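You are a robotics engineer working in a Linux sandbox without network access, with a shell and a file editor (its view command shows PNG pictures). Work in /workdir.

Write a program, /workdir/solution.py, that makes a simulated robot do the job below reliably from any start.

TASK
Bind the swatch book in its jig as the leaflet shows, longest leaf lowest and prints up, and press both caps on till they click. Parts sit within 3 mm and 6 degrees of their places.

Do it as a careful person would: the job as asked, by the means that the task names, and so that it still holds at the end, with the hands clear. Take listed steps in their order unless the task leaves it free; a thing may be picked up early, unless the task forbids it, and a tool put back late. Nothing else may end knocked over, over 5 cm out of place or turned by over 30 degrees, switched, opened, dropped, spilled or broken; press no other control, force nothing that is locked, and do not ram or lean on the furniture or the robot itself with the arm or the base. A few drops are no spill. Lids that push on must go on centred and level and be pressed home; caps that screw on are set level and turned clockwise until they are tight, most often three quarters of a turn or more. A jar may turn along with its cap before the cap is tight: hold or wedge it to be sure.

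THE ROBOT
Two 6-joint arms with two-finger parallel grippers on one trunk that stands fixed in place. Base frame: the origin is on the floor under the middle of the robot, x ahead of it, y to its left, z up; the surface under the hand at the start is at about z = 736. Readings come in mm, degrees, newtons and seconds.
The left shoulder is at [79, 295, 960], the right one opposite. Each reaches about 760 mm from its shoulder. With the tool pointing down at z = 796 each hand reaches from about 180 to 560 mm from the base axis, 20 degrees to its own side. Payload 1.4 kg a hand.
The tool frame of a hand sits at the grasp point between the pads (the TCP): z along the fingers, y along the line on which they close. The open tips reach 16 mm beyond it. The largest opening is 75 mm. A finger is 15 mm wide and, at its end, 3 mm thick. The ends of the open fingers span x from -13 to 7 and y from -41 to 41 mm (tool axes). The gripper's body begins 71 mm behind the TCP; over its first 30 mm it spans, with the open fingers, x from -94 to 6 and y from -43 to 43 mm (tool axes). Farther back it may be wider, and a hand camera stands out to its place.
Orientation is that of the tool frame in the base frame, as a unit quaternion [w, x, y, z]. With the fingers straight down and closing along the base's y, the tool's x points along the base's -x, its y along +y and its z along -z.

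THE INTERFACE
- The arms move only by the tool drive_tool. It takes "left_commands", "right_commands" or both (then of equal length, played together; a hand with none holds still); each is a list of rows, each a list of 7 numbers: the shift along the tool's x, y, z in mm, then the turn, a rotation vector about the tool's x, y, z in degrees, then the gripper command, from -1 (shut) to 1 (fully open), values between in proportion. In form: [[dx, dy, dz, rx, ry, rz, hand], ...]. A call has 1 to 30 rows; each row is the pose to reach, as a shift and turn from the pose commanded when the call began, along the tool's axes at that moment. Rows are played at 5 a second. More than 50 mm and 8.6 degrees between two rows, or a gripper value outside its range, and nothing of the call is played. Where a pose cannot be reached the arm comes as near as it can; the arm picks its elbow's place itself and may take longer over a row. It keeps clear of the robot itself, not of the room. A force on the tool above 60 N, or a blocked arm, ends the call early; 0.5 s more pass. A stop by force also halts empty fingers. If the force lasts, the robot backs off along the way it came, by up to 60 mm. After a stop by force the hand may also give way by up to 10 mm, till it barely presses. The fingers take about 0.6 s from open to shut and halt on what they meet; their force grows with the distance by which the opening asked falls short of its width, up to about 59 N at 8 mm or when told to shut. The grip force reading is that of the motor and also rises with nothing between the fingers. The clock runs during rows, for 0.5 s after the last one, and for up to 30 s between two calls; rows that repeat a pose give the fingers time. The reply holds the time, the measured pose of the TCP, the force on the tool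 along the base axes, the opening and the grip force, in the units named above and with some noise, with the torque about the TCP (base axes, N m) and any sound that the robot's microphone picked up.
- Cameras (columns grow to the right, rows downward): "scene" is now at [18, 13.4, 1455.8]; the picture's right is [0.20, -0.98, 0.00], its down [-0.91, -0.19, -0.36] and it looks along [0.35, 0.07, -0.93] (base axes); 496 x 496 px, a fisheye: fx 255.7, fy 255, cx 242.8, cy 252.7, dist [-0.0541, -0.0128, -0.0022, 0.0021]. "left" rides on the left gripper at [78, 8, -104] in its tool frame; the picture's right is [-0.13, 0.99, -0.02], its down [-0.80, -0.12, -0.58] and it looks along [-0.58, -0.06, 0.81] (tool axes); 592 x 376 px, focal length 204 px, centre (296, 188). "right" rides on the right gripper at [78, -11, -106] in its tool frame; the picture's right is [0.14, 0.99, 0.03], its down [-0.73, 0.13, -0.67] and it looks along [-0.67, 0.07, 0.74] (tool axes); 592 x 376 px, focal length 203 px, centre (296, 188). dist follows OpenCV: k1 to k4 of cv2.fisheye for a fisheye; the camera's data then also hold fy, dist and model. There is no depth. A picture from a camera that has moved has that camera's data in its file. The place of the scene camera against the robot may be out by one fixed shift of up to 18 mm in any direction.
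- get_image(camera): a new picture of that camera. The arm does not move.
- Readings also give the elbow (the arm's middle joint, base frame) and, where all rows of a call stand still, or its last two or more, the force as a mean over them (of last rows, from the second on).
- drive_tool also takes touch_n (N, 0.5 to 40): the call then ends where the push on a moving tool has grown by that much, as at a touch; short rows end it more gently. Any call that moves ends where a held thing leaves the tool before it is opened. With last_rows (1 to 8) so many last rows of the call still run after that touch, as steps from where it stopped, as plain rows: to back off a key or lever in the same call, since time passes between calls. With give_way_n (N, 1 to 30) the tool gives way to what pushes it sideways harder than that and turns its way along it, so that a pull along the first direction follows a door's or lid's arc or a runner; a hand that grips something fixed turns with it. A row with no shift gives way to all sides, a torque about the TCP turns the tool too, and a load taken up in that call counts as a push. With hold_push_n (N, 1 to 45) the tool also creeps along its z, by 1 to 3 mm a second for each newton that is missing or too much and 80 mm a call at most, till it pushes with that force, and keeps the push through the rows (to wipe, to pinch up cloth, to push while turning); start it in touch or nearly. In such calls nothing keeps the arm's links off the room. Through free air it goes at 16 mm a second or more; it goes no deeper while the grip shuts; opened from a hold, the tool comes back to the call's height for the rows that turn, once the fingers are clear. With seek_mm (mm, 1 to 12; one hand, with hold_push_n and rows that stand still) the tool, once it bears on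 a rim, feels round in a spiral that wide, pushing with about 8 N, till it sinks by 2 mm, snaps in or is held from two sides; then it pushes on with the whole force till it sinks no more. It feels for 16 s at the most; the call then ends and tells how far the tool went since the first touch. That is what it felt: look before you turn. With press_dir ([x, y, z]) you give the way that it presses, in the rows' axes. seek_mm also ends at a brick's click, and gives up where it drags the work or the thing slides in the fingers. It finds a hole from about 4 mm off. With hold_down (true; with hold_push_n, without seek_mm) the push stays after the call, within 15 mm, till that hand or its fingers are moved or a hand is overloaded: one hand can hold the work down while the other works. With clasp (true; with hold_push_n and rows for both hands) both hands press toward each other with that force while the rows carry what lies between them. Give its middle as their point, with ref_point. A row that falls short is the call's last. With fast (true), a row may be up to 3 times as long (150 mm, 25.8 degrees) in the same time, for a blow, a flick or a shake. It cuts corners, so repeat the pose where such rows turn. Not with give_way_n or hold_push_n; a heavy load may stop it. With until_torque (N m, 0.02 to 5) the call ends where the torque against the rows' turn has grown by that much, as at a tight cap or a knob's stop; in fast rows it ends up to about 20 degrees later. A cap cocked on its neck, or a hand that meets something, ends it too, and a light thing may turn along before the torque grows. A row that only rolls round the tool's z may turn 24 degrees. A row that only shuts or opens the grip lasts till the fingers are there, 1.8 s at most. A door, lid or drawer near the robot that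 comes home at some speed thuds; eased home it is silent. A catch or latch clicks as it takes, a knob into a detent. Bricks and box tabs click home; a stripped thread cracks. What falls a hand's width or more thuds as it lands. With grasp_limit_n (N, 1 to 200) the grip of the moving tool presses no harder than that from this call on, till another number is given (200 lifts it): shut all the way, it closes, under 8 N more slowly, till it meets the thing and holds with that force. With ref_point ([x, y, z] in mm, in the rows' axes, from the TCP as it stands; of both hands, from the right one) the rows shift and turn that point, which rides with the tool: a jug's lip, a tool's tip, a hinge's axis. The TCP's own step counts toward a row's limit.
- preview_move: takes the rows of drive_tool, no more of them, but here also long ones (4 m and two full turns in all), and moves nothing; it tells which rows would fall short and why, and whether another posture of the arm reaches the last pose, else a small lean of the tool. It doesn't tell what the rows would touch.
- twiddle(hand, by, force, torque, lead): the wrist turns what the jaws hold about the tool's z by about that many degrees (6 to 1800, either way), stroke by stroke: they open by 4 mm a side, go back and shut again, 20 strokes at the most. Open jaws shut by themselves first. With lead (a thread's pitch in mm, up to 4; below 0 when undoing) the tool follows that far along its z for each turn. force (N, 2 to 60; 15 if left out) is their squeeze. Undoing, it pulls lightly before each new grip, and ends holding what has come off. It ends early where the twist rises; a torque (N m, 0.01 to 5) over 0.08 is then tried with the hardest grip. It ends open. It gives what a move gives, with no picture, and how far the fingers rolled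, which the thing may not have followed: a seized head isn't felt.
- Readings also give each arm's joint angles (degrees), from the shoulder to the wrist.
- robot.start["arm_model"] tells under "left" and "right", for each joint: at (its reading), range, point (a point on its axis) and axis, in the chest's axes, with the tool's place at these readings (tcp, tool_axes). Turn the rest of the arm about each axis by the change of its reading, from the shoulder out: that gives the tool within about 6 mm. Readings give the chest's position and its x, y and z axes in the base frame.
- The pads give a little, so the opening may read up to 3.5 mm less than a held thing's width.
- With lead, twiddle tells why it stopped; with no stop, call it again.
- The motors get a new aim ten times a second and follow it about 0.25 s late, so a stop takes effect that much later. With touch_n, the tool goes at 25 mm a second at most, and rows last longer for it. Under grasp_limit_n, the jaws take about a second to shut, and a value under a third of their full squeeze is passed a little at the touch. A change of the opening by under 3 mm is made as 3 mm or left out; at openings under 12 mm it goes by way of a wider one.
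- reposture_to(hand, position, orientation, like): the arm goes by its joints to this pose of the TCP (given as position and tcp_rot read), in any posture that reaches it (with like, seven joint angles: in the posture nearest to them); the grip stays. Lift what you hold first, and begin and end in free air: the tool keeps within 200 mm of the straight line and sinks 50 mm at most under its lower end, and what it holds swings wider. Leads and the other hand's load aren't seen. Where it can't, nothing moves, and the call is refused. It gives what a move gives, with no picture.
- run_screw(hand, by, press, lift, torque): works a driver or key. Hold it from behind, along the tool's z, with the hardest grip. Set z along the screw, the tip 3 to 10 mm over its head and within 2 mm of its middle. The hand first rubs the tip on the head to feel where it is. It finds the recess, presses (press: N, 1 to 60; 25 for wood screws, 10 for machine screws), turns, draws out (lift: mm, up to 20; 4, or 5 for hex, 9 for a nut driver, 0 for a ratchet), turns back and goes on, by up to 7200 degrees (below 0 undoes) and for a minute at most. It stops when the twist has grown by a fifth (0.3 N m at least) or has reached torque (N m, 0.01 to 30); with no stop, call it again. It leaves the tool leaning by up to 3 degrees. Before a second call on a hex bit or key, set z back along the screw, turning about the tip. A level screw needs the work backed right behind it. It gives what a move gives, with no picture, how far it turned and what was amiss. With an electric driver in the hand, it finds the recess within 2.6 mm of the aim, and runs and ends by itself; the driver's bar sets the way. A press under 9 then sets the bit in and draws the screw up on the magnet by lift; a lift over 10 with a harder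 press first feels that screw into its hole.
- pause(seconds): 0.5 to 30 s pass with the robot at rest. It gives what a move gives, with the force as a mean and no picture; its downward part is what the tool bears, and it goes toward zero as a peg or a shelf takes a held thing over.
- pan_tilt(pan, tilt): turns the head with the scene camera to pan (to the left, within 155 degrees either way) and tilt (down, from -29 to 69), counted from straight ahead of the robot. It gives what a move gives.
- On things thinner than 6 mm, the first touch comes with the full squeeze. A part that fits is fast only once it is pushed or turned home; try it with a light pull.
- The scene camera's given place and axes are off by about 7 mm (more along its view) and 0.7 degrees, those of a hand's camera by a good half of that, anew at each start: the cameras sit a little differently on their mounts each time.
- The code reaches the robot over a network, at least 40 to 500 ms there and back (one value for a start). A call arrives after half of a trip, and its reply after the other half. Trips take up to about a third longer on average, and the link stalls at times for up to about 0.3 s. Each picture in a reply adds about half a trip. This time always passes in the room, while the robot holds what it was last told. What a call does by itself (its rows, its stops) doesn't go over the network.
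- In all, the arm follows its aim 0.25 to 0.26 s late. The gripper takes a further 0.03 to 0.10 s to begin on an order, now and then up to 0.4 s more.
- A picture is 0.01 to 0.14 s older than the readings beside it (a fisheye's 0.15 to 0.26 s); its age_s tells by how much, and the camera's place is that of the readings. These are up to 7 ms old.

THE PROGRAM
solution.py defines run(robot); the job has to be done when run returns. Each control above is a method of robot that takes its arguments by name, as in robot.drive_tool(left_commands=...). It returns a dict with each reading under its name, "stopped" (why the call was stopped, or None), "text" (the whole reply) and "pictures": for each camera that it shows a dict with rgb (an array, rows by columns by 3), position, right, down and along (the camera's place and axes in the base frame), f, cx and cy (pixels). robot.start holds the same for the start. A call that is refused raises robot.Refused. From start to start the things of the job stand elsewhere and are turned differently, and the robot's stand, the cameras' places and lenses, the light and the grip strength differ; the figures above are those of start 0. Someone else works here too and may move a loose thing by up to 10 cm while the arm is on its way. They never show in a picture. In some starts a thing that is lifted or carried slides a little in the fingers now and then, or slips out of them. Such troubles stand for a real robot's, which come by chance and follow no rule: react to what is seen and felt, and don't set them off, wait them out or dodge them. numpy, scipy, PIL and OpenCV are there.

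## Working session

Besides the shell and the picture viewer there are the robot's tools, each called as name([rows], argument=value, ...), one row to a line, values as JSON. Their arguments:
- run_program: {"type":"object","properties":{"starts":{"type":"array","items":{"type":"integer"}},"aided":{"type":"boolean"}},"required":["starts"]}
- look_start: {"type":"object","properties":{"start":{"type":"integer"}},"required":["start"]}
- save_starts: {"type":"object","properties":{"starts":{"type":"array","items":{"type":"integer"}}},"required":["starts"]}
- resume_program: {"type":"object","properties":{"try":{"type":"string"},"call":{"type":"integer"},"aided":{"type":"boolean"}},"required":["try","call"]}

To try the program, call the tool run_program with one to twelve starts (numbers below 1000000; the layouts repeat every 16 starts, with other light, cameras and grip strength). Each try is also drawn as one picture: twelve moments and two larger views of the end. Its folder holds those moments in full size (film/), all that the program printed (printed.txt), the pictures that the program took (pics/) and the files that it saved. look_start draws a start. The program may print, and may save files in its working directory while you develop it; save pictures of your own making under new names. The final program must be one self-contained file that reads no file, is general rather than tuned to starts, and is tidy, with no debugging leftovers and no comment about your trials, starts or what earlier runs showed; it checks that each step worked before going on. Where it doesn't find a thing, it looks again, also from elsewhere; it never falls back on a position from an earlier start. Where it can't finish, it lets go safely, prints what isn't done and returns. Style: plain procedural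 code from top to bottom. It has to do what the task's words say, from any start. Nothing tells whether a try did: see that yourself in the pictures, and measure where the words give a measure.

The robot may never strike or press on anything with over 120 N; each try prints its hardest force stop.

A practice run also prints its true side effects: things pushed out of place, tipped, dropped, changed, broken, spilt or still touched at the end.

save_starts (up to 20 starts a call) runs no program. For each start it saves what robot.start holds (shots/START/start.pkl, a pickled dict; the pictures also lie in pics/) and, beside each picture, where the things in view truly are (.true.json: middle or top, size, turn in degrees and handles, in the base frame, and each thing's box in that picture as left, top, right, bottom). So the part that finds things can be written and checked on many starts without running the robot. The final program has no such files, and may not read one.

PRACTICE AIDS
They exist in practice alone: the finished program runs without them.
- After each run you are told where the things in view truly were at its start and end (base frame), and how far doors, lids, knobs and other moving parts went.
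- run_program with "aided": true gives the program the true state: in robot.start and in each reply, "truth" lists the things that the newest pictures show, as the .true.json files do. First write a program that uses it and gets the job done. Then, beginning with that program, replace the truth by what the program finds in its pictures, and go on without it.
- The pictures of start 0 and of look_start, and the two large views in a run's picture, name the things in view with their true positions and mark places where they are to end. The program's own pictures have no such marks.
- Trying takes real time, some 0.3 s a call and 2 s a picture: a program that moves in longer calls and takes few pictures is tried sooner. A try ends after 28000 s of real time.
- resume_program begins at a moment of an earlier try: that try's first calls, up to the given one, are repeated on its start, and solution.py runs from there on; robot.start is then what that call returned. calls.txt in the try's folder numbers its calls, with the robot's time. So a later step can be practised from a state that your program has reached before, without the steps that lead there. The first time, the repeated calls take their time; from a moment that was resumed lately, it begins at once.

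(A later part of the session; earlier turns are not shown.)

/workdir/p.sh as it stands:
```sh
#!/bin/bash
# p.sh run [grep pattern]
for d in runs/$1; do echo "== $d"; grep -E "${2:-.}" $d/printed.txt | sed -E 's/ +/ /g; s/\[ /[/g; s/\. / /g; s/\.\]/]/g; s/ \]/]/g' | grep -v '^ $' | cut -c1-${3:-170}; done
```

```bash
cd /workdir && cat dev/setup.py dev/hand.py dev/leaves.py
```

```text
# ---------------------------------------------------------------- getting to know the place


def find_jig(job):
    for pan, tilt in (0, 60), (20, 55), (-20, 55), (0, 68):
        job["robot"].pan_tilt(pan=pan, tilt=tilt)
        view = survey(job)
        T = match(view, JIG_BOXES, job["table"] + 8, (200, 750), (-400, 400), range(0, 180, 3), 3)[0][1]
        view["jig"], quality = fit_jig(view, inv(view["pose"]) @ T, (10, 10, 5, 0.3, 0.3, 4), (4, 2))
        if quality > 0.5:
            job["jig"] = levelled(view["pose"] @ view["jig"])
            return view
    raise Setback("the jig was not found")


def look_at_jig(job, arm, T):
    go(job, arm, T)
    view = look(job, arm)
    x, y, z = job["jig"][:3, 3]
    T = match(view, JIG_BOXES, z, (x - 50, x + 50), (y - 50, y + 50), heading_of(job["jig"]) + np.arange(-12, 13, 3))
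    view["jig"], quality = fit_jig(view, inv(view["pose"]) @ T[0][1], (20, 20, 20, 5, 5, 5), (18, 12, 8, 4, 2))
    say('jig view', arm['hand'], quality)  #D
    return [view] if quality > 0.55 else []


def calibrate(job, scene):
    """The jig is level and of known size: views of it tell by how much each arm's joints and cameras read wrong."""
    middle, sightings = job["jig"][:3, 3], []
    for arm in job["arms"][::-1]:
        views = []
        for turn, height in (100, 70), (35, 130), (-35, 70), (-100, 130), (0, 100), (70, 100), (-70, 100):
            if len(views) < 4:
                views += look_at_jig(job, arm, lookout(arm, middle, 180 + bearing(arm, middle) + turn, height, -10, 8))
        if len(views) < 3:
            raise Setback("the jig was not seen from close by")
        arm["mount"], quality = fit_mount(views, arm["given_mount"])
        say('mount', quality, (arm['mount'] - arm['given_mount'])[:3, 3])  #D
        sightings += [(arm, view) for view in views]

    def misfit(x):
        job["jig"] = pose(middle + x[12:15], (0, 0, heading_of(scene["pose"] @ scene["jig"]) + x[15]))
        job["arms"][0]["error"], job["arms"][1]["error"] = x[:6], x[6:12]
        gaps = [inv(job["jig"]) @ forward(arm, view["joints"] + arm["error"]) @ arm["mount"] @ view["jig"]
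                for arm, view in sightings]
        spread = 2 * [0.5, 1.6, 2.4, 2.7, 1.4, 2] + [8, 8, 10, 0.5]
        return np.concatenate([np.r_[D[:3, 3] / 2, turn_of(D) / 0.6] for D in gaps] + [x / spread])

    x = least_squares(misfit, np.zeros(16), loss="soft_l1").x
    say('calib', x, misfit(x).std())  #D
    misfit(x)
    job["table"] = job["jig"][2, 3] - BOARD_THICK
    job["head_error"] = job["jig"] @ inv(levelled(scene["pose"] @ scene["jig"]))
    scene["pose"] = job["head_error"] @ scene["pose"]
    job["leaflet"] = leaflet_outline(scene, job["table"], heading_of(job["jig"]))


def nearest_arm(job, point):
    return min(job["arms"], key=lambda arm: norm(arm["base"] - point))


def set_size(job, size):
    job["size"] = size
    job["book"][2, 3] = FENCE if size > RECESS else 0


def tips(job):
    """The point midway between the posts' tips, in the jig's frame."""
    return raised(job["book"], job["size"] * POST_TOP)


def see_tips(job, view, reach=5):
    """Note where the bare posts now stand, since the back cover can shift in the jig."""
    free = job["leaves"] and job["size"] * (POST_TOP - COVER_THICK - THICK * job["leaves"])
    seen, quality = fit_tips(view, job["size"], view["jig"] @ tips(job), reach, free, job["bare"])
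    axes = [0, 1] if shows_end(view, view["jig"]).all() else [1]
    view["tips"] = seen, job["size"], free, list(job["bare"])  #D
    say(' tips', (inv(view["jig"]) @ seen)[:2, 3], quality, axes)  #D
    if quality > 0.35:
        job["book"][axes, 3] = (inv(view["jig"]) @ seen)[axes, 3]
    return quality > 0.35


def see_jig(job, arm, view):
    """Find the jig in a view, and note where it lies by this arm's readings in this posture."""
    for spread, reaches in ((3, 3, 3, 0.5, 0.5, 0.7), (8, 4)), ((8, 8, 8, 1, 1, 2), (16, 10, 6, 3)):
        view["jig"], quality = fit_jig(view, inv(view["pose"]) @ levelled(arm["jig"]), spread, reaches)
        view["book"] = job["book"].copy(), job["size"]  #D
        view["jq"] = quality  #D
        if quality > 0.7:
            break
    if quality < 0.5:
        say('jig quality', quality)  #D
        raise Setback("the jig is not where it was expected")
    arm["jig"] = view["pose"] @ view["jig"]
    return view


def find_posts(job):
    """Measure the back cover and the tips of its posts against the jig, at whichever end of it they stand."""
    for _ in range(4):
        point, heading = put(job["jig"], (POST_X, 0, POST_TOP)), heading_of(job["jig"])
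        arm = nearest_arm(job, point)
        for whole in look_at_jig(job, arm, lookout(arm, point, heading, 70, 45)):
            cover, size, quality = fit_cover(whole)
            job["book"] = cover @ pose((size * POST_X, 0, 0))
            set_size(job, size)
            say('cover', six(job["book"]), size, quality)  #D
            for height, back in (30, 30), (25, 45), (45, 20):
                views = look_at_jig(job, arm, lookout(arm, point, heading, height, back))
                if views and see_tips(job, views[0], 7):
                    job["home"] = job["book"][0, 3], put(cover, (size * POST_X, 0, 0))[1]
                    return
        job["jig"] = job["jig"] @ pose(turn=(0, 0, 180))
    raise Setback("the posts were not found")
# ---------------------------------------------------------------- taking, setting down and leading onto the posts

HOVER = 7.0  # a thing is lined up this far above the posts' tips
GIVE = 0.85  # the opening reads this much less than a held thing's width


def bare_spots(job, corners, headings):
    """(cost, pose) of places on the table close beside the jig where a thing with this outline can be put down."""
    view, half = survey(job), np.array([340, 200])
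    x, y = np.meshgrid(*[np.arange(-h, h, 2.0) for h in half])
    uv, seen = plane_pixels(view, *put(job["jig"], np.dstack([x, y, 0 * x - BOARD_THICK])).transpose(2, 0, 1))
    bare = cv2.medianBlur((seen * (sample(likeness(view, "clutter"), uv) < 0.7)).astype(np.uint8), 3)
    room = 2 * cv2.distanceTransform(np.pad(bare[1:-1, 1:-1], 1), cv2.DIST_L2, 5)
    x, y = np.meshgrid(*np.linspace(corners.min(0)[:2], corners.max(0)[:2], 40).T)
    body, spots = np.dstack([x, y, 0 * x]), []
    for along, side, heading in itertools.product(range(-200, 201, 20), (1, -1), headings):
        row = []
        for out in range(80, 161, 4):
            T = pose((along, side * out, -BOARD_THICK), (0, 0, heading)) @ pose(-corners[:4].mean(0))
            margin = sample(room, (put(T, body)[..., :2] + half) / 2, cv2.INTER_LINEAR).min()
            behind = side * inv(job["jig"])[1, 3] < 0
            if margin > 4:
                row.append((25 / min(margin, 25) + abs(along) / 100 + out / 100 + 2 * behind, job["jig"] @ T))
        spots += sorted(row, key=lambda spot: spot[0])[:1]
    say('spots', len(spots))  #D
    return sorted(spots, key=lambda spot: spot[0])


def works_at(arm, T, margin=2):
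    return reaches(arm, T, margin) and reaches(arm, raised(T, 25))


def shunned(job, T):
    """Extra cost for a grip like one that has been tried in vain."""
    return 4 * sum(norm((T - other)[:3, 3]) < 8 and norm(turn_of(inv(T) @ other)) < 25 for other in job["tried"])


def close_in(arm, T, see, slack, floor):
    """Bring the open fingers down onto a grip. What the thing lies on may stop them as far above it as floor."""
    extra = 0.5
    for _ in range(7):
        settle(arm, swung(arm, T, 13))
        T = take_aim(arm, T, see, 1.0)
        dip(arm, raised(T, -extra), 0)
        T = see(T)
        off, high = inv(T) @ tool(arm), above(arm, T)
        say(' high', high, six(off), floor, extra)  #D
        if -slack < high < max(slack + 0.4, (extra > 1.4) * (floor + 1)) and (abs(off[:2, 3]) < (3.5, 2.5)).all():
            return T
        if extra > 3 and high > slack:
            break
        extra += np.clip(0.5 * high, -1.5, 1.5)
    raise Setback("the fingers did not get into place")


def pinch(arm, width, force):
    """Shut the fingers on a thing of about this width. Returns its measured width."""
    grip_to(arm, 0, grasp_limit_n=force)
    say('width', arm['width'], width)  #D
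    if abs(arm["width"] + GIVE - width) > 3:
        raise Setback("the grip missed")
    return arm["width"] + GIVE


def lift(arm, held):
    """Raise what the fingers grip, which has the pose held in the tool frame."""
    arm.update(held=held, origin=tool(arm) @ held)
    move(arm, raised(tool(arm), 30))


def let_go(arm, room=13):
    arm["held"] = None
    grip_to(arm, arm["width"] + room)
    move(arm, raised(tool(arm), 45))


def put_down(job, arm, spot):
    go(job, arm, raised(spot @ inv(arm["held"]), 10))
    move(arm, raised(spot @ inv(arm["held"]), -1))
    let_go(arm)


def free_hands(job, place):
    """After a setback, put back what is still held. Returns where to look for the thing that was taken at place."""
    for arm in job["arms"]:
        held, arm["held"] = arm["held"], None
        if held is not None:
            grip_to(arm, 0)
            if arm["width"] > EMPTY:
                arm["held"] = held
                put_down(job, arm, arm["origin"])
            else:
                place = levelled(tool(arm) @ held)
                place[2, 3] = job["table"] + 15
        if not arm["opening"]:
            let_go(arm)
    return place


def lead_on(job, arm, entry, see_held):
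    """Start the held thing onto the posts. entry is its pose at their tips, counted from midway between these."""
    def goal(shift):
        return arm["jig"] @ tips(job) @ entry @ pose(shift) @ inv(arm["held"])

    def see(_):
        see_jig(job, arm, see_held())
        return goal((x, y, 0))

    arm["jig"] = job["jig"]
    go(job, arm, goal((-20, 0, HOVER + 9)))
    for x, y in (0, 0), (0, 0), (-1.2, 0), (1.2, 0), (0, 1.2), (0, -1.2), (-2.4, 0), (2.4, 0):
        see_tips(job, see_jig(job, arm, see_held()))
        settle(arm, swung(arm, goal((x, y, 0)), HOVER))
        dip(arm, take_aim(arm, None, see, 0.45), 7)
        depth = -above(arm, see(None))
        say(' entered', six(inv(goal((0, 0, 0)) @ arm["held"]) @ tool(arm) @ arm["held"]))  #D
        if 0.5 < depth < 4:
            move(arm, raised(tool(arm), -6))
            depth = -above(arm, see(None))
            say(' entered', six(inv(goal((0, 0, 0)) @ arm["held"]) @ tool(arm) @ arm["held"]), 'again')  #D
        if depth > 4:
            return
        move(arm, raised(tool(arm), HOVER + 5))
        move(arm, goal((-20, 0, HOVER + 5)))
    raise Setback("it did not go over the posts")


def views_of_posts(job):
    """Views of the posts from above, from one place after another, with the arm that takes them."""
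    point, heading = (job["jig"] @ tips(job))[:3, 3], heading_of(job["jig"])
    arm = nearest_arm(job, point)
    for height, back in (35, 30), (25, 40), (50, 20):
        go(job, arm, lookout(arm, point, heading, height, back))
        arm["jig"] = job["jig"]
        yield arm, see_jig(job, arm, look(job, arm))
# ---------------------------------------------------------------- the leaves

BITE = 0.7  # how far the fingertips are to reach below a leaf
RAIL = 27.0  # a rest's rails lie this far from the middle of a leaf on it


def middle_of(job, name):
    return np.array([job["size"] * (HEAD - LEAVES[name][0] / 2), 0, 0])


def seat(job, name):
    """Where a leaf belongs, in the jig's frame."""
    return raised(job["book"], job["size"] * (COVER_THICK + THICK * (1 + list(LEAVES).index(name))))


def leaf_guesses(job, name, last):
    if last is not None:
        yield last
    found = match(survey(job), leaf_boxes(name, job["size"]), job["table"] + 18, (170, 780), (-580, 580),
                  range(0, 360, 4), count=5)
    say('scene', name, [(round(float(score), 2), T[:2, 3].round()) for score, T in found])  #D
    yield from (T for score, T in found if score > 0.6 * found[0][0])


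def find_leaf(job, name, last):
    for guess in leaf_guesses(job, name, last):
        middle = put(guess, middle_of(job, name))
        arm = nearest_arm(job, middle)
        for height in 100, 60:
            go(job, arm, lookout(arm, middle, heading_of(guess), height, 30 + middle_of(job, name)[0]))
            place, quality = spot_leaf(look(job, arm), name, job["size"], middle, 60)
            say('found', name, quality, six(place))  #D
            if quality > 0.7:
                return place
    raise Setback("not found")


def leaf_grips(job, name):
    """(cost, tool pose in the leaf's frame, whether the camera then looks down through the holes), cheapest first."""
    middle, grips = -middle_of(job, name)[0], []
    stations = [(back, 0) for back in (20, 30, 40, 50, middle) if back < 2 * middle]
    stations += [(middle, roll) for roll in (4, -4, 8, -8, 12, -12)]
    for (back, roll), turn, pitch in itertools.product(stations, (0, 180), range(-30, 31, 5)):
        depth = BITE + job["size"] * (THICK + HALF * np.sin(np.radians(abs(roll))))
        cost = abs(back - 40) / 10 + abs(pitch - 9) / 5 + 2 * abs(roll) + turn / 30
        grips.append((cost, tool_at((-back, 0, -depth), turn, pitch, roll), turn == roll == 0 <= pitch and back <= 50))
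    return sorted(grips, key=lambda grip: grip[0])


def binding_grips(job, name):
    """(cost, arm, grip, tilt of the leaf about its length) with which the leaf can be brought over the posts."""
    ways = []
    for arm, (cost, grip, sees_holes) in itertools.product(job["arms"], leaf_grips(job, name)):
        tilts = [tilt for tilt in sorted(range(-10, 11, 2), key=abs) if sees_holes
                 and reaches(arm, job["jig"] @ seat(job, name) @ pose(turn=(tilt, 0, 0)) @ grip, 3.5)]
        for tilt in tilts[:1]:
            camera = tips(job) @ pose((0, 0, HOVER + THICK), (tilt, 0, 0)) @ grip @ arm["mount"]
            unseen = sum(~shows_end(arm["lens"], inv(camera) @ pose((4, 0, 0))))
            ways.append((cost + abs(tilt) / 1.5 + 1.5 * unseen**2, arm, grip, tilt))
    return sorted(ways, key=lambda way: way[0])


def hindrance(job, name, place, grip):
    """Extra cost of a grip: on the table a pitched finger gets little hold, and on a rest the rails are in its way."""
    if place[2, 3] < job["table"] + 13:
        return shunned(job, place @ grip) + 0.6 * heel(grip) ** 2
    from_middle = abs(put(grip, TIP_CORNERS.mean(0)) - middle_of(job, name))[0]
    return shunned(job, place @ grip) + 3 * (abs(from_middle - RAIL * job["size"]) < 15)


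def plan_leaf(job, name, place):
    """(arm, grip, tilt, spot): the leaf goes onto the posts with that tilt, or else to a spot for a new grip."""
    binding = binding_grips(job, name)
    ways = [(cost + hindrance(job, name, place, grip), arm, grip, tilt, None) for cost, arm, grip, tilt in binding
            if works_at(arm, place @ grip)]
    if min([way[0] for way in ways], default=99) > binding[0][0] + 7:
        picks = [(cost + hindrance(job, name, place, grip), arm, grip) for cost, grip, _ in leaf_grips(job, name)
                 for arm in job["arms"] if works_at(arm, place @ grip)]
        picks.sort(key=lambda pick: pick[0])
        outline = job["size"] * oblong(HEAD - LEAVES[name][0], HEAD, HALF, -THICK)
        for extra, spot in bare_spots(job, outline, range(-45, 46, 15)):
            onward = next((cost for cost, arm, grip, _ in binding if reaches(arm, spot @ grip, 7)), None)
            fitting = (pick for pick in picks if onward is not None and works_at(pick[1], spot @ pick[2]))
            ways += [(4 + cost + extra + onward, arm, grip, 0, spot) for cost, arm, grip in itertools.islice(fitting, 1)]
    if not ways:
        raise Setback("out of reach")
    return min(ways, key=lambda way: way[0])[1:]


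def see_leaf(job, view, name, guess):
    seen, quality = None, -9
    for reach, tilts, enough in (0, (0,), 0.85), (10, (0,), 0.7), (16, (0, 7, -7, 15, -15), 0.6):
        other, better = fit_leaf(view, name, job["size"], inv(view["pose"]) @ guess, reach, tilts)
        if better > quality + 0.06:
            seen, quality = other, better
        view["leaf"] = name, seen, job["size"]  #D
        view["q"] = quality  #D
        if quality > enough:
            return view["pose"] @ seen
    say('leaf quality', quality)  #D
    raise Setback("not where it was expected")


def take_leaf(job, arm, name, place, grip):
    """Pick a leaf up by its long edges. Distances in pictures go by the set's size, so the first grip just gauges it."""
    def see(T):
        return see_leaf(job, look(job, arm), name, T @ inv(grip)) @ grip

    job["tried"].append(place @ grip)
    grip_to(arm, 2 * HALF * job["size"] + 14)
    go(job, arm, raised(place @ grip, 45))
    T = see(place @ grip)
    say('take', arm['hand'], six(grip), LOG[-1]['q'], six(T @ inv(grip)))  #D
    if not job["widths"]:
        close_in(arm, raised(T, -2), lambda T: raised(see(raised(T, 2)), -2), 2.3, BITE + heel(grip) + 5)
        set_size(job, pinch(arm, 2 * HALF * job["size"], 25) / (2 * HALF))
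        let_go(arm, 15)
        T = see(T)
    close_in(arm, T, see, 1.5, BITE + heel(grip))
    job["widths"].append(pinch(arm, 2 * HALF * job["size"], 25))
    set_size(job, np.median(job["widths"]) / (2 * HALF))
    lift(arm, inv(grip))
    see_held_leaf(job, arm, name)
    say('held', six(grip @ arm['held']))  #D


def see_held_leaf(job, arm, name):
    """A view in which the held leaf is measured anew and then masked out."""
    view = look(job, arm)
    place = see_leaf(job, view, name, tool(arm) @ arm["held"])
    arm["held"] = inv(tool(arm)) @ place
    outline = job["size"] * oblong(HEAD - LEAVES[name][0], HEAD, HALF, -THICK / 2)
    hide(view["clear"], pixels(view, put(inv(view["pose"]) @ place, outline)), 4)
    return view


def thread_leaf(job, arm, name, tilt):
    """Lower the held leaf over the posts, square it, and let go of it with the fingers just clear of the stack."""
    def see(_):
        see_jig(job, arm, see_held_leaf(job, arm, name))
        T = arm["jig"] @ goal @ inv(arm["held"])
        say(' down', above(arm, T))  #D
        return raised(T, above(arm, T))

    lead_on(job, arm, pose((0, 0, THICK + abs(tilt) / 8 - 0.5), (tilt, 0, 0)), lambda: see_held_leaf(job, arm, name))
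    below = max(0, -put(inv(arm["held"]), TIP_CORNERS)[:, 2].min() - THICK)
    goal = seat(job, name) @ pose((0, 0, 2.5 + below + abs(tilt) / 2), (tilt, 0, 0))
    goal[:3, 3] = *job["home"], min(goal[2, 3], tips(job)[2, 3] - 3)
    move(arm, arm["jig"] @ goal @ inv(arm["held"]))
    take_aim(arm, None, see, 1.2)
    let_go(arm)


def is_bound(job, name):
    """Whether the leaf lies flat on the stack with its holes round the posts."""
    for arm, view in views_of_posts(job):
        seen, quality = fit_leaf(view, name, job["size"], view["jig"] @ seat(job, name), 0)
        off = inv(view["jig"] @ seat(job, name)) @ seen
        view["leaf"] = name, seen, job["size"]  #D
        say('bound', name, quality, six(off), job["size"])  #D
        if quality > 0.55 and norm(off[:2, 3]) < 4 and off[2, 3] < 7 and norm(turn_of(off)) < 5:
            job["leaves"] += 1
            see_tips(job, view)
            return True
    return False


def bind_leaf(job, name):
    place, job["tried"] = None, []
    for _ in range(8):
        try:
            place = find_leaf(job, name, free_hands(job, place))
            if norm((place - job["jig"] @ seat(job, name))[:2, 3]) < 10 and is_bound(job, name):
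                return
            arm, grip, tilt, spot = plan_leaf(job, name, place)
            take_leaf(job, arm, name, place, grip)
            if spot is not None:
                put_down(job, arm, spot)
                place = spot
                continue
            thread_leaf(job, arm, name, tilt)
            place = job["jig"] @ seat(job, name)
            if is_bound(job, name):
                return
        except Setback as setback:
            say('SETBACK', setback)  #D
            print(f"{name}: {setback}")
    raise Setback(f"the {name} could not be bound")
```

```bash
cd /workdir && cat dev/caps.py dev/job.py dev/dbg.py dev/ed.py dev/show.py dev/hist.py dev/off.py; ./p.sh 023_start15 . 150 | head -120
```

```text
# ---------------------------------------------------------------- the caps

CAP_GRIP = 6.0  # the fingertips' height above a cap's mouth


def post(job, which):
    """A post's tip, in the jig's frame."""
    return tips(job) @ pose(job["size"] * PAIR[which])


def cap_guesses(job, last):
    if last is not None:
        yield last
    found = match(survey(job), CAP_BOXES, job["table"] + 8, (170, 820), (-580, 580), [0], 2, 5)
    say('scene caps', [(round(float(score), 2), T[:2, 3].round()) for score, T in found])  #D
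    yield from (T for score, T in found if score > 0.25)


def find_cap(job, last):
    """Pose of a loose cap, and the view that shows it."""
    def loose(T, margin):
        capped = [job["jig"] @ post(job, which) for which in (0, 1) if which not in job["bare"]]
        return all(norm((T - other)[:2, 3]) > margin for other in capped)

    for guess in cap_guesses(job, last):
        arm = nearest_arm(job, guess[:3, 3])
        if guess is last or loose(guess, 40):
            go(job, arm, lookout(arm, guess[:3, 3], 180 + bearing(arm, guess[:3, 3]), 70, 10, 5))
            view = look(job, arm)
            place, quality = spot_cap(view, job["size"], (*guess[:2, 3], job["table"]), 40)
            view["cap"] = inv(view["pose"]) @ place, job["size"]  #D
            say('found cap', quality, six(place))  #D
            if quality > 0.65 and loose(place, 15):
                return pose(place[:3, 3]), view
    raise Setback("not found")


def cap_holds(arm, point, pitch):
    """The tool poses in reach that hold a cap standing at a point."""
    poses = [tool_at(point + CAP_GRIP * UP, heading, pitch) for heading in range(0, 360, 10)]
    return [T for T in poses if works_at(arm, T, 4)]


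def crowding(view, T):
    """The share of the ground under the open fingers that is not bare table."""
    x, y = np.meshgrid(np.arange(-16, 10.0), np.r_[-22:-10, 11:23])
    points = put(pose(put(T, (0, 0, TIP)), (0, 0, heading_of(T))), np.dstack([x, y, 0 * x]))
    return sample(view["wood"], plane_pixels(view, *points.transpose(2, 0, 1))[0]).mean()


def plan_cap(job, which, place, view):
    """(arm, tool pose at the cap, tool pose where it is taken, whether that is the post or a spot for a new grip)."""
    view["wood"] = likeness(view, "wood")
    tip, picks, binding = (job["jig"] @ post(job, which))[:3, 3], [], []
    for arm, pitch in itertools.product(job["arms"], range(-45, 21, 5)):
        holds = [(60 * crowding(view, T) + abs(joints_for(arm, T)[0][5]) / 100 + shunned(job, T), arm, pitch, T)
                 for T in cap_holds(arm, place[:3, 3], pitch)]
        picks += sorted(holds, key=lambda way: way[0])[:1]
        holds = [(abs(pitch - 15) / 2.5 + abs(heading_of(inv(job["jig"]) @ T) - 60) / 60, arm, pitch, T)
                 for T in cap_holds(arm, tip, pitch) if pitch >= 0]
        binding += sorted(holds, key=lambda way: way[0])[:1]
    ways = [(cost + more, arm, T, goal, True) for cost, arm, pitch, T in picks for more, other, same, goal in binding
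            if other is arm and same == pitch]
    best, binder, binding_pitch, _ = min(binding, key=lambda way: way[0])
    if min([way[0] for way in ways], default=99) > best + 4:
        for extra, spot in bare_spots(job, oblong(-2 * CAP_R, 2 * CAP_R, 2 * CAP_R), [0])[:20]:
            if len(cap_holds(binder, spot[:3, 3], binding_pitch)) > 3:
                ways += [(best + 3 + cost + extra + abs(pitch - 5) / 5 + norm(turn_of(inv(T) @ goal)) / 90, arm, T, goal, False)
                         for cost, arm, pitch, T in picks for goal in cap_holds(arm, spot[:3, 3], pitch)]
    if not ways:
        raise Setback("out of reach")
    return min(ways, key=lambda way: way[0])[1:]


def see_cap(job, view, guess, spread):
    seen, quality = fit_cap(view, job["size"], inv(view["pose"]) @ guess, spread, (9, 5, 3))
    view["cap"] = seen, job["size"]  #D
    view["q"] = quality  #D
    if quality < 0.4:
        say('cap quality', quality)  #D
        raise Setback("not where it was expected")
    return view["pose"] @ seen


def see_held_cap(job, arm):
    """A view in which the held cap is measured anew and then masked out."""
    view = look(job, arm)
    place = see_cap(job, view, tool(arm) @ arm["held"], (3, 1, 1, 0.5, 2, 0.01))
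    arm["held"], seen = inv(tool(arm)) @ place, inv(view["pose"]) @ place
    hide(view["clear"], pixels(view, put(seen, drum(seen, [job["size"] * CAP_R] * 2, (0, job["size"] * CAP_SIDE))[:, 0])))
    return view


def take_cap(job, arm, place, T):
    grip = inv(place) @ T

    def see(target):
        cap = see_cap(job, look(job, arm), target @ inv(grip), (6, 6, 3, 0.01, 0.01, 0.01))
        return pose(cap[:3, 3]) @ grip

    grip_to(arm, 2 * CAP_R * job["size"] + 16)
    go(job, arm, raised(T, 35))
    job["tried"].append(T)
    T = close_in(arm, see(T), see, 2.3, 0)
    cap = pose((T @ inv(grip))[:3, 3], (0, 0, heading_of(T)))
    pinch(arm, 2 * CAP_R * job["size"], 40)
    lift(arm, inv(tool(arm)) @ cap)
    see_held_cap(job, arm)
    say('held cap', six(arm['held']))  #D


def push(arm, start, force):
    """Bear straight down on the held thing: each joint is commanded as far from start as its torque takes."""
    J = slopes(arm, arm["joints"] + arm["error"], arm["held"])
    play(arm, np.linspace(arm["aim"], start + np.degrees(np.degrees(-J[2]) * force / STIFFNESS), 4)[1:], 2)


def set_cap(job, arm, which, goal):
    """Set the held cap on a post and press harder and harder till it clicks."""
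    arm["clicked"] = False
    entry = pose(job["size"] * PAIR[which] - 0.5 * UP, (0, 0, heading_of(goal) - heading_of(job["jig"] @ tips(job))))
    lead_on(job, arm, entry, lambda: see_held_cap(job, arm))
    start = arm["joints"]
    for force in 8, 16, 24, 32, 40, 47, 54, 60:
        push(arm, start, force)
        see_jig(job, arm, see_held_cap(job, arm))  #D
        say(' press', force, arm['force'], six(inv(arm["jig"] @ tips(job) @ entry) @ tool(arm) @ arm["held"]), six(arm['held'])[:3])  #D
        if arm["clicked"]:
            break
    push(arm, start, 0)
    let_go(arm, 7)
    if not arm["clicked"]:
        raise Setback("it did not click")


def cap_post(job, which):
    place, job["tried"] = None, []
    for _ in range(8):
        try:
            place, view = find_cap(job, free_hands(job, place))
            arm, T, goal, binds = plan_cap(job, which, place, view)
            say('plan', arm['hand'], six(T), six(goal), binds)  #D
            take_cap(job, arm, place, T)
            if binds:
                set_cap(job, arm, which, goal)
                return
            place = pose(put(goal, (0, 0, TIP)) - CAP_GRIP * UP, (0, 0, heading_of(goal)))
            put_down(job, arm, place)
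        except Setback as setback:
            say('SETBACK', setback)  #D
            print(f"cap: {setback}")
    raise Setback("a cap could not be pressed on")
def run(robot):
    job = {"robot": robot, "arms": [new_arm(robot, hand) for hand in HANDS], "table": 740.0, "head_error": np.eye(4),
           "leaflet": None, "widths": [], "leaves": 0, "bare": [0, 1]}
    calibrate(job, find_jig(job))
    find_posts(job)
    for name in LEAVES:
        checkpoint(job, name)  #D
        bind_leaf(job, name)
    inspect(job)
    for which in 0, 1:
        checkpoint(job, which)  #D
        cap_post(job, which)
        job["bare"].remove(which)
    inspect(job)
    survey(job)
    say('DONE')  #D


def inspect(job):
    point = put(job["jig"] @ tips(job), (-120, 0, 0))
    arm = nearest_arm(job, point)
    grip_to(arm, OPEN)
    for height in 30, 60:
        go(job, arm, lookout(arm, point, heading_of(job["jig"]), height))
        arm["jig"] = job["jig"]
        see_jig(job, arm, look(job, arm))
        say('inspect')
    next(views_of_posts(job))
    say('inspect posts')
import pickle
np.set_printoptions(precision=2, suppress=True, linewidth=170)
LOG=[]; TAPS=[]; TRUTH={}; SPY=[]
def say(*a):
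    t=' '.join('%.3g'%x if isinstance(x,(float,np.floating)) and abs(x)<100 else str(np.round(x,1) if isinstance(x,(float,np.floating)) else x) for x in a); print('#%d'%SPY[0].n,t)
    if LOG: LOG[-1].setdefault('said',[]).append(t)
def six(D): return np.r_[D[:3,3],turn_of(D)].round(1)
class Spy:
    def __init__(s,robot): s.r=robot; s.start=robot.start; s.Refused=robot.Refused; s.n=0; s.note(robot.start); SPY.append(s)
    def note(s,r):
        for t in r.get('truth',[]): TRUTH[t['name'].replace(' swatch','') if t['name']!='post cap' else ('cap',*t['centre'][:2])]=t
    def __getattr__(s,k):
        def f(**kw):
            r=getattr(s.r,k)(**kw); s.n+=1; s.note(r); s.last=r
            ex=[l for l in r['text'].split('\n') if not l.startswith(('time','left_','right_','chest','head pan','left joints allow','right joints allow','stops so far'))]
            if ex and (k!='get_image' or s.n<6 or 'heard' in r['text']): say('REPLY',ex)
            return r
        return f
_look=look; _survey=survey; JOB=[]
def look(job,arm):
    v=_look(job,arm); v.update(hand=arm['hand'],mount=arm['mount'],width=arm['width'],table=job['table'],n=SPY[0].n,truth=SPY[0].last.get('truth')); LOG.append(v); return v
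def survey(job):
    JOB[:]=[job]; v=_survey(job); v.update(hand='scene',table=job['table'],n=SPY[0].n,truth=SPY[0].last.get('truth')); LOG.append(v); return v
CKPT={}
def checkpoint(job,key):
    j={k:v for k,v in job.items() if k!='robot'}; j['arms']=[{k:({x:y for x,y in v.items() if x!='rgb'} if k=='lens' else v) for k,v in a.items() if k!='robot'} for a in job['arms']]
    CKPT[key]=pickle.dumps(j); say('CHECKPOINT',key)
_run=run
def run(robot):
    try: _run(Spy(robot))
    except Exception:
        import traceback; print(traceback.format_exc()[-900:])
    finally:
        job={k:v for k,v in JOB[0].items() if k not in('robot','scene')}; job['arms']=[{k:v for k,v in a.items() if k!='robot'} for a in job['arms']]
        log=[{k:x for k,x in v.items() if k not in('colour','clear')} for v in LOG]
        for v in log: v['rgb']=cv2.imencode('.png',v['rgb'])[1]
        pickle.dump(dict(log=log,truth=TRUTH,job=job,ckpt=CKPT,taps=TAPS),open('log.pkl','wb')); print(' '*3000)
def sub(f,a,b,new):
    s=open(f).read(); i=s.index(a); k=s.index(b,i+1) if b else len(s); open(f,'w').write(s[:i]+new+s[k:])
def rep(f,a,b):
    s=open(f).read(); assert a in s,a; open(f,'w').write(s.replace(a,b))
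def fun(f,new):
    "replace the function of the same name"
    import re
    s=open(f).read(); new=new.strip('\n'); i=s.index(new[:new.index('(')+1]); m=re.search(r'\n\n\n(?=\S)',s[i:]); open(f,'w').write(s[:i]+new+(s[i+m.start():] if m else '\n'))
from vt import *
import sys
D=load(sys.argv[1]); ims=[];lab=[]
for n in sys.argv[2:]:
    z=n.endswith('z'); n=n.rstrip('z')
    e=[e for e in D['log'] if e['n']<=int(n)][-1]; v=mkv(e); P=[np.zeros((1,3))]; c=None
    if 'leaf' in v: P.append(put(v['leaf'][1],leaf_strokes(v['leaf'][0],v['leaf'][2])[::2,0])); c=v['leaf'][1][:3,3]
    if 'cap' in v: T,s=v['cap']; P.append(put(T,drum(T,[8*s]*2,(0,12*s))[:,0])); c=T[:3,3]
    if 'tips' in v: P.append(put(v['tips'][0],v['tips'][1]*PAIR)); c=v['tips'][0][:3,3]
    if 'jig' in v: P.append(put(v['jig'],np.r_[strokes(oblong(-BOARD_X,BOARD_X,BOARD_Y),10)[:,0],oblong(-SCREW[0],*SCREW)]))
    h,w=v['rgb'].shape[:2]
    ims.append(dots(v,np.concatenate(P),(*pixels(v,c),140,110),3) if z else dots(v,np.concatenate(P),(w/2,h/2,420,376),1)); lab.append(e['n'])
sheet(ims,min(len(ims),3 if len(ims)!=4 else 2),labels=lab)
from vt import *
import sys
D=load(sys.argv[1]); last={}
for e in D['log']:
    for t in e['truth'] or []:
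        if t['name'].startswith(tuple(sys.argv[2:])):
            k=(t['centre'],t['yaw'],t['tilt'])
            if last.get(t['name'])!=k: print(e['n'],t['name'][:5],*[int(x) for x in (*k[0],k[1],k[2])],end=' | ')
            last[t['name']]=k
"offline access to the built solution with a logged job"
import sys,pickle,time
from tools import *
S={}; exec(open('/workdir/solution.py').read(),S); globals().update({k:v for k,v in S.items() if not k.startswith('__')})
class N: n=0
S['SPY'].append(N)
def mkv(e,job=None):
    v=dict(e); v['rgb']=cv2.imdecode(e['rgb'],1)
    v['clear']=beside_gripper(v,e['mount'],e['width']) if 'mount' in e else np.ones(v['rgb'].shape[:2],np.float32)
    if job and 'mount' not in e and job['leaflet'] is not None: hide(v["clear"], pixels(v, put(inv(v["pose"]), job["leaflet"])))
    return balanced(v,e['table'])
def at(D,n): return mkv([e for e in D['log'] if e['n']<=n][-1],D['job'])
== runs/023_start15
#4 REPLY ['taken']
#7 jig view right 0.788
#9 jig view right 0.881
#11 jig view right 0.718
#13 jig view right 0.879
#13 mount 1 [4.36 1.72 0.46]
#18 jig view left 0.789
#20 jig view left 0.844
#23 jig view left 0.674
#26 jig view left 0.729
#26 mount 1 [-4.72 -1.92 7.56]
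#26 calib [-0.59 -0.75 0.66 -1.46 -0.6 3.07 -0.9 0.76 -1.25 2.67 0.69 1.81 15.5 2.48 0.36 -0.01] 1.71
#32 jig view right 0.795
#32 cover [111.1 14 4 0 0 2.4] 1.07 0.893
#34 jig view right 0.8
#34 tips [112.43 14.48] 0.542 [0, 1]
#34 CHECKPOINT floral leaf
#37 scene floral leaf [(1.09, array([507., 249])), (0.9, array([580., 21])), (0.74, array([500., 274])), (0.69, array([597., -1])), (0.65, array([490.
#40 found floral leaf 0.919 [497.5 253 764.1 3.1 0.3 108.8]
#43 spots 50
#47 take left [-34.6 0 9.9 177.3 -0 -31.3] 0.763 [498.7 247.7 760.9 -0.8 1.4 108.7]
#52 hover [-9.6 3.6 -12.3 -1.1 -1.8 0.7] taps 2
#53 hover [-7.1 5.6 -12.9 -1.8 -1 0.8] taps 0
#55 high 1.16 [0.4 0.2 -1.4 -0.2 -0.1 0.1] 8.09 0.5
#56 width 57 57.6
#62 hover [-8 5.2 -12.9 -1.1 -0.9 0.4] taps 0
#64 high -1.17 [1.9 -2.9 0.5 0.8 0.4 -0] 3.09 0.5
#68 hover [-6.4 1.9 -10.8 -1.2 -0.8 0.5] taps 1
#70 high 1.73 [-0.4 -0.8 -1.7 -0.4 0.1 0.1] 3.09 -0.0857
#71 width 57 57.9
#73 held [-0.7 0.7 0.2 0.3 -0.1 0.8]
#85 found floral leaf 0.898 [454.6 -53.9 738.5 0.9 -1 84.4]
#88 take right [-41.4 0 10.8 179.8 0 7.9] 0.908 [453.8 -53.1 738.8 0.6 -0.9 84.3]
#93 hover [3.7 8.5 -14 -1.4 1.1 -0.1] taps 2
#94 hover [4.4 6.1 -13.9 -0.5 1.6 0] taps 0
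#96 high 2.98 [0.6 0.9 -2.9 1 0.8 0.2] 1.57 0.5
#101 hover [2.7 7.2 -13.7 -1.7 0.9 0] taps 2
#102 hover [5.2 7.5 -14.4 -1.5 1.4 0.1] taps 0
#104 high 2.21 [0.9 1.6 -2.1 -0.2 0.9 0.2] 1.57 1.99
#105 width 57 57.9
#107 held [-1.4 -0.4 -2.4 0.1 0.5 -0.5]
#109 tips [111.5 15.09] 0.375 [0, 1]
#115 hover [-2.1 -5 7.5 -1.6 0.4 -0.7] taps 3
#118 hover [1.4 -1.2 7.9 -1 -1 0.2] taps 2
#120 hover [0.3 -2 7.1 -0.8 -0.7 0.1] taps 1
#122 entered [0.4 -0.7 -3.1 -0.2 -0.7 0.2]
#124 entered [0.3 -0.5 -7.8 -0.1 -0.9 0.2] again
#126 down 2.59
#127 hover [0.3 -1.5 -0 0.3 0.4 -0.3] taps 1
#131 bound floral leaf 0.872 [0.4 -1 1.3 -0.3 -0.4 -0.1] 1.07
#131 tips [111.85 14.19] 0.762 [0, 1]
#131 CHECKPOINT striped leaf
#134 scene striped leaf [(1.24, array([395., -464])), (1.03, array([457., -271])), (0.82, array([388., -489])), (0.75, array([459., -245])), (0.63, ar
#137 found striped leaf 0.976 [388.7 -466.2 764.3 -2.3 -2 -108]
#140 take right [-32.7 0 10.6 179.3 0 15.7] 0.868 [389.5 -465.6 763.6 -1.6 -2.1 -108.1]
#147 hover [3.5 -7.4 -12.1 1.7 0.4 0.6] taps 4
#149 hover [0.1 -6.5 -11.1 0.9 -0.4 0.4] taps 1
#151 high 0.0857 [0 -0.1 -0.1 -0.7 0.2 0.2] 2.44 0.5
#152 width 57 57.9
#154 held [-0.1 0 -0.1 1 -0.6 0.2]
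#158 tips [111.82 14.27] 0.537 [0, 1]
#167 hover [-0.6 -4.7 5.8 -0 -0.7 0.1] taps 6
#170 hover [1.2 -1.5 6.8 -0 -3 0.7] taps 2
#172 hover [-0 -1.7 6 0 -3.4 -0.1] taps 1
#174 entered [0.2 0.1 -3.1 0.9 -1.5 -0.6]
#176 entered [0.2 -0.4 -5.6 1.2 -0.5 -0.7] again
#178 down 0.815
#180 hover [-0.5 -1.2 0 -0.5 -0.9 0.2] taps 2
#181 down 0.871
#181 hover [-0.3 0.2 -0 -0.6 -0.9 0.2] taps 0
#185 bound striped leaf 0.81 [0.7 0.1 1.8 -0.3 -0.7 0.5] 1.07
#185 tips [112.08 14.52] 0.671 [0, 1]
#185 CHECKPOINT spotted leaf
#188 scene spotted leaf [(0.98, array([601., 243])), (0.87, array([656., 88])), (0.63, array([591., 268])), (0.57, array([673., 68])), (0.53, array([6
#191 found spotted leaf 0.607 [597.5 245.7 759.4 1.2 1.6 108.5]
#193 found spotted leaf 0.963 [597 243.3 764 0.4 -0.7 108.8]
#197 spots 126
#201 take left [-42.2 0 8.7 173.9 -0 -46.6] 0.93 [597.7 242.1 763.7 -0.3 -0.7 108.9]
#208 hover [-11.7 2 -12 -1.1 -0.3 1] taps 4
#209 hover [-9.1 4.2 -12.4 -1.6 0.6 1.1] taps 0
#211 high 5.45 [-2.9 0.7 -4.7 -1.1 0.8 0.6] 4.2 0.5
#219 hover [-10.4 4.6 -11.8 -1.1 -0.4 0.6] taps 5
#221 hover [-7.6 4.8 -12.1 -1.2 0.4 0.6] taps 1
#223 high 3.99 [-1.4 -1.6 -3.9 0.1 0.5 -0] 4.2 2
#224 width 57 57.9
#226 held [-0.9 0.6 -4.3 -0.1 0.4 0.7]
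#238 found spotted leaf 0.833 [448.4 -89.3 736.3 -0.4 0.4 84.2]
#241 take right [-41.4 0 10.8 179.8 0 7.9] 0.888 [447.7 -88.2 737.4 -0.9 -0.7 84.3]
#245 hover [2.9 9 -12.2 -1.7 0.7 -0.2] taps 1
#247 high 2.29 [0.7 0.9 -2.2 0.5 0.5 0] 1.57 0.5
#251 hover [2.4 7.2 -12.5 -1.9 0.6 -0.3] taps 1
#253 high 1.83 [0.2 1 -1.8 -0 0.4 0.1] 1.57 1.65
#254 width 57 57.9
#256 held [-0.5 -0.3 -2.1 -0 0.4 -0.3]
#258 tips [112.39 14.19] 0.447 [0, 1]
#264 hover [1 -2.3 4.8 1 -0.4 -0.7] taps 3
#266 hover [0.2 -1 5.6 1.3 -0.4 -0.1] taps 1
#268 entered [-0.3 -0.1 -4.4 1.5 -0.2 -0.2]
#270 down -4.42
#270 hover [-0.5 0.2 0 0.5 0.3 -0.3] taps 0
#274 bound spotted leaf 0.802 [0.4 0.8 5.1 -0.4 -0.2 0.5] 1.07
#274 tips [112.32 14.41] 0.639 [0, 1]
#274 CHECKPOINT zigzag leaf
#277 scene zigzag leaf [(1.08, array([439., 168])), (0.9, array([478., 47])), (0.59, array([432., 193])), (0.58, array([382., 104])), (0.56, array([38
#280 found zigzag leaf 0.917 [432 170.1 763.1 1.1 0.7 108.8]
#286 take right [-46.6 0 9.4 175.7 0 39] 1 [428.9 173.3 762.8 0.2 0 109.4]
#290 hover [11.5 6.2 -12.7 -0.2 0.5 -0.5] taps 1
#292 high -2.73 [-0.1 -1 2.9 1.8 -0.8 0.5] 4.93 0.5
#297 hover [7.3 7.2 -14.3 -1.3 0.7 -0.5] taps 2
#298 hover [9.4 6 -14.9 -0.7 1.7 -0.4] taps 0
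#300 high 8.6 [4.6 2.9 -7.1 -0.1 1.1 -0] 4.93 -0.863
#305 hover [1.9 0.5 -6.4 -0.3 0.2 -0.1] taps 2
#306 hover [4.4 2.5 -7.1 -0.8 0.8 -0.4] taps 0
#308 high -1.5 [-1 -2.1 1.2 0.4 0.4 0.2] 4.93 0.637
#313 hover [4.1 3.9 -9.4 -0.6 0.4 -0.2] taps 2
#314 hover [7.1 4.3 -10.3 -0.8 1.1 -0.3] taps 0
#316 high 3.81 [2.4 1.3 -2.9 -0.2 0.9 -0] 4.93 -0.114
#321 hover [3.2 3.5 -7.6 -0.8 0.4 -0.3] taps 2
#322 hover [5.6 4.1 -8.2 -0.9 0.9 -0.5] taps 0
```

```bash
cd /workdir && ./p.sh 023_start15 . 130 | tail -n +121 | grep -v hover; cd dev; python3 hist.py 023_start15 zigzag long back
```

```text
#324 high 1.96 [1.3 1.2 -1.4 -0.2 0.8 -0.1] 4.93 1.39
#334 high 6.81 [3.5 2.1 -5.7 -0.7 0.9 -0.5] 4.93 2.37
#339 high 0.701 [0.2 1 -0.7 -0 -0.1 0.1] 4.93 3.87
#340 width 57.3 57.9
#342 held [0.6 -0 3 -0.1 -0.1 0]
#345 tips [113.11 18.16] 0 [0, 1]
#348 jig quality 0.4
#348 SETBACK the jig is not where it was expected
zigzag leaf: the jig is not where it was expected
#360 found zigzag leaf 1 [433.3 171.7 762.7 1.1 0.4 108.8]
#366 take right [-36.6 0 9.4 175.7 0 39] 0.967 [429.3 176.9 763.7 -0 -0.1 109.9]
#377 high 0.933 [0.6 -1.2 -1 1.5 -1.6 1] 4.93 0.5
#378 width 57 57.9
#380 held [0.3 -0.2 0.3 -0.6 -1.5 -0.2]
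#384 tips [112.69 13.61] 0.356 [0, 1]
#387 jig quality 0.4
#387 SETBACK the jig is not where it was expected
zigzag leaf: the jig is not where it was expected
#400 found zigzag leaf 0.967 [433.9 170.5 763 1.1 0.4 108]
#406 take right [-55.4 0 9.9 177.3 0 31.3] 1 [429.9 174.2 763.8 0.1 -0.3 109]
#416 high 2.01 [0.4 -2.5 -2.2 1.6 -1.9 0.7] 4.12 0.5
#422 high 0.0782 [-0.1 -1 -0.1 0.6 0.7 -0.1] 4.12 1.5
#423 width 57 57.9
#425 held [0.2 -0.1 -0.4 -0.4 0.6 -0.2]
#428 tips [113.03 8.39] 0 [0, 1]
#435 jig quality 0.45
#435 SETBACK the jig is not where it was expected
zigzag leaf: the jig is not where it was expected
#447 found zigzag leaf 0.933 [433.7 171.4 763 1.1 0.5 108.4]
#453 take right [-46.6 0 9.4 175.7 0 39] 1 [431 174.1 763.3 0.3 0.1 109]
#459 high -1.31 [0 0.4 1.4 1.6 -0.6 0.8] 4.93 0.5
#460 width 57 57.9
#462 held [-0.5 0 1.7 -1.5 -0.6 -0.1]
#465 tips [113.71 8.08] 0 [0, 1]
#472 jig quality 0.4
#472 SETBACK the jig is not where it was expected
zigzag leaf: the jig is not where it was expected
#485 found zigzag leaf 0.8 [436.6 170.8 762.8 0.8 0.2 108.3]
#491 take right [-55.4 0 9.9 177.3 0 31.3] 1 [432.9 176.2 766.1 -0.5 -0.7 109.5]
#499 high 4.28 [2.3 1.3 -3.8 0.8 -0.7 0.2] 4.12 0.5
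#505 high 3.43 [1.9 2.8 -2.9 -0.3 -0.3 -0.5] 4.12 2
#511 high 3.76 [1.6 1 -3.3 -0.1 0.4 0.2] 4.12 3.5
#512 width 57 57.9
#514 held [-0.3 -0.2 -4 0.2 0.3 -0.2]
#517 tips [112.95 13.19] 0.492 [0, 1]
#529 jig quality 0.45
#529 SETBACK the jig is not where it was expected
zigzag leaf: the jig is not where it was expected
#540 found zigzag leaf 0.833 [437.7 171.5 762 0.7 0.6 108.4]
#543 spots 205
#547 take right [-37.8 0 8.7 173.9 0 46.6] 1 [434 174.7 762.8 -0.2 0 109]
#553 high 2.37 [2.6 1.3 -1.4 1 -1.5 0.5] 5.7 0.5
#558 high -1.5 [-1 0.8 1.2 0.3 0.3 0.2] 5.7 1.69
#566 high 3.32 [2.3 0.8 -2.4 0.6 0.4 0] 5.7 0.934
#572 high 0.592 [0.2 0.5 -0.4 -0.5 1 -0] 5.7 2.43
#573 width 57.3 57.9
#575 held [0.1 -0 0.2 -0.1 0.7 -0]
#578 tips [112.91 13.41] 0 [0, 1]
#581 jig quality 0.3
#581 SETBACK the jig is not where it was expected
zigzag leaf: the jig is not where it was expected
#593 found zigzag leaf 0.85 [437.7 171.8 762.2 0.9 0.6 108.7]
#596 spots 203
#600 take right [-27.8 0 8.7 173.9 0 46.6] 0.984 [433.8 176.6 763.3 -0.2 -0.2 109.6]
#613 high 1.49 [0.3 1 -1.8 1.5 -1.3 0.5] 5.7 0.5
#614 width 57.3 57.9
#616 held [2.4 -0.1 -0.1 -0.5 -0.4 -0]
#619 tips [112.87 8.34] 0 [0, 1]
#622 jig quality 0.35
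#622 SETBACK the jig is not where it was expected
zigzag leaf: the jig is not where it was expected
#635 found zigzag leaf 0.733 [443.2 172.7 762.8 1 0.2 108.6]
#641 take right [-47.8 0 8.7 173.9 0 46.6] 0.983 [439.1 177.7 763.2 -0.2 0.1 109.6]
#647 high 6.52 [4.3 3.7 -5 0.3 -0.1 -0] 5.7 0.5
#656 high 2.86 [2.4 1.8 -2.1 -0.4 -1.4 -0.7] 5.7 2
#657 width 57 57.9
#659 held [-0.7 -0.1 -2.1 0.2 -1.1 -0.2]
#662 tips [113.16 12.93] 0 [0, 1]
#665 jig quality 0.35
#665 SETBACK the jig is not where it was expected
zigzag leaf: the jig is not where it was expected
Traceback (most recent call last):
 File "solution.py", line 1434, in run
 try: _run(Spy(robot))
 ~~~~^^^^^^^^^^^^
 File "solution.py", line 1381, in run
 bind_leaf(job, name)
 ~~~~~~~~~^^^^^^^^^^^
 File "solution.py", line 1217, in bind_leaf
 raise Setback(f"the {name} could not be bound")
<run_path>.Setback: the zigzag leaf could not be bound
4 zigza 444 126 757 -70 0 | 7 back  530 -109 762 -93 0 | 7 long  529 156 744 -70 0 | 126 back  531 -108 762 -93 0 | 223 zigza 444 125 757 -70 0 | 226 zigza 445 126 757 -70 0 | 342 zigza 442 124 777 -70 1 | 342 long  529 156 745 -70 0 | 345 zigza 535 -73 805 -93 1 | 348 zigza 538 -50 796 -93 3 | 360 zigza 446 127 757 -70 0 | 380 zigza 444 126 785 -70 1 | 384 zigza 537 -73 807 -93 0 | 387 zigza 538 -50 794 -92 1 | 400 zigza 446 126 757 -71 0 | 400 long  529 158 745 -70 0 | 425 zigza 443 123 777 -71 1 | 428 zigza 538 -72 806 -93 1 | 431 zigza 537 -51 793 -92 3 | 435 zigza 539 -48 796 -93 4 | 447 zigza 446 127 757 -71 0 | 447 long  532 161 745 -70 0 | 462 zigza 443 124 777 -71 1 | 465 zigza 537 -72 805 -93 1 | 468 zigza 536 -51 794 -92 2 | 472 zigza 539 -49 795 -92 3 | 485 zigza 449 126 757 -71 0 | 485 long  543 168 745 -70 0 | 499 long  543 168 745 -71 0 | 505 zigza 449 127 757 -71 0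 | 514 zigza 447 125 776 -71 1 | 514 long  547 171 745 -70 0 | 517 zigza 535 -73 801 -93 2 | 520 zigza 537 -52 789 -92 3 | 529 zigza 539 -48 792 -93 5 | 540 zigza 450 127 757 -71 0 | 561 zigza 449 126 757 -71 0 | 561 long  546 170 745 -70 0 | 575 zigza 446 124 778 -71 1 | 578 zigza 538 -72 806 -93 1 | 581 zigza 539 -52 794 -92 1 | 593 zigza 450 128 757 -70 0 | 613 zigza 450 129 757 -70 0 | 613 long  546 171 745 -71 0 | 616 zigza 449 130 781 -70 0 | 616 long  545 173 745 -71 0 | 619 zigza 538 -72 805 -93 0 | 622 zigza 538 -51 794 -92 1 | 635 zigza 456 128 757 -70 0 | 635 long  545 174 745 -71 0 | 656 zigza 456 129 757 -70 0 | 659 zigza 454 127 776 -70 1 | 662 zigza 538 -72 803 -93 2 | 665 zigza 538 -52 793 -92 2 | 
```

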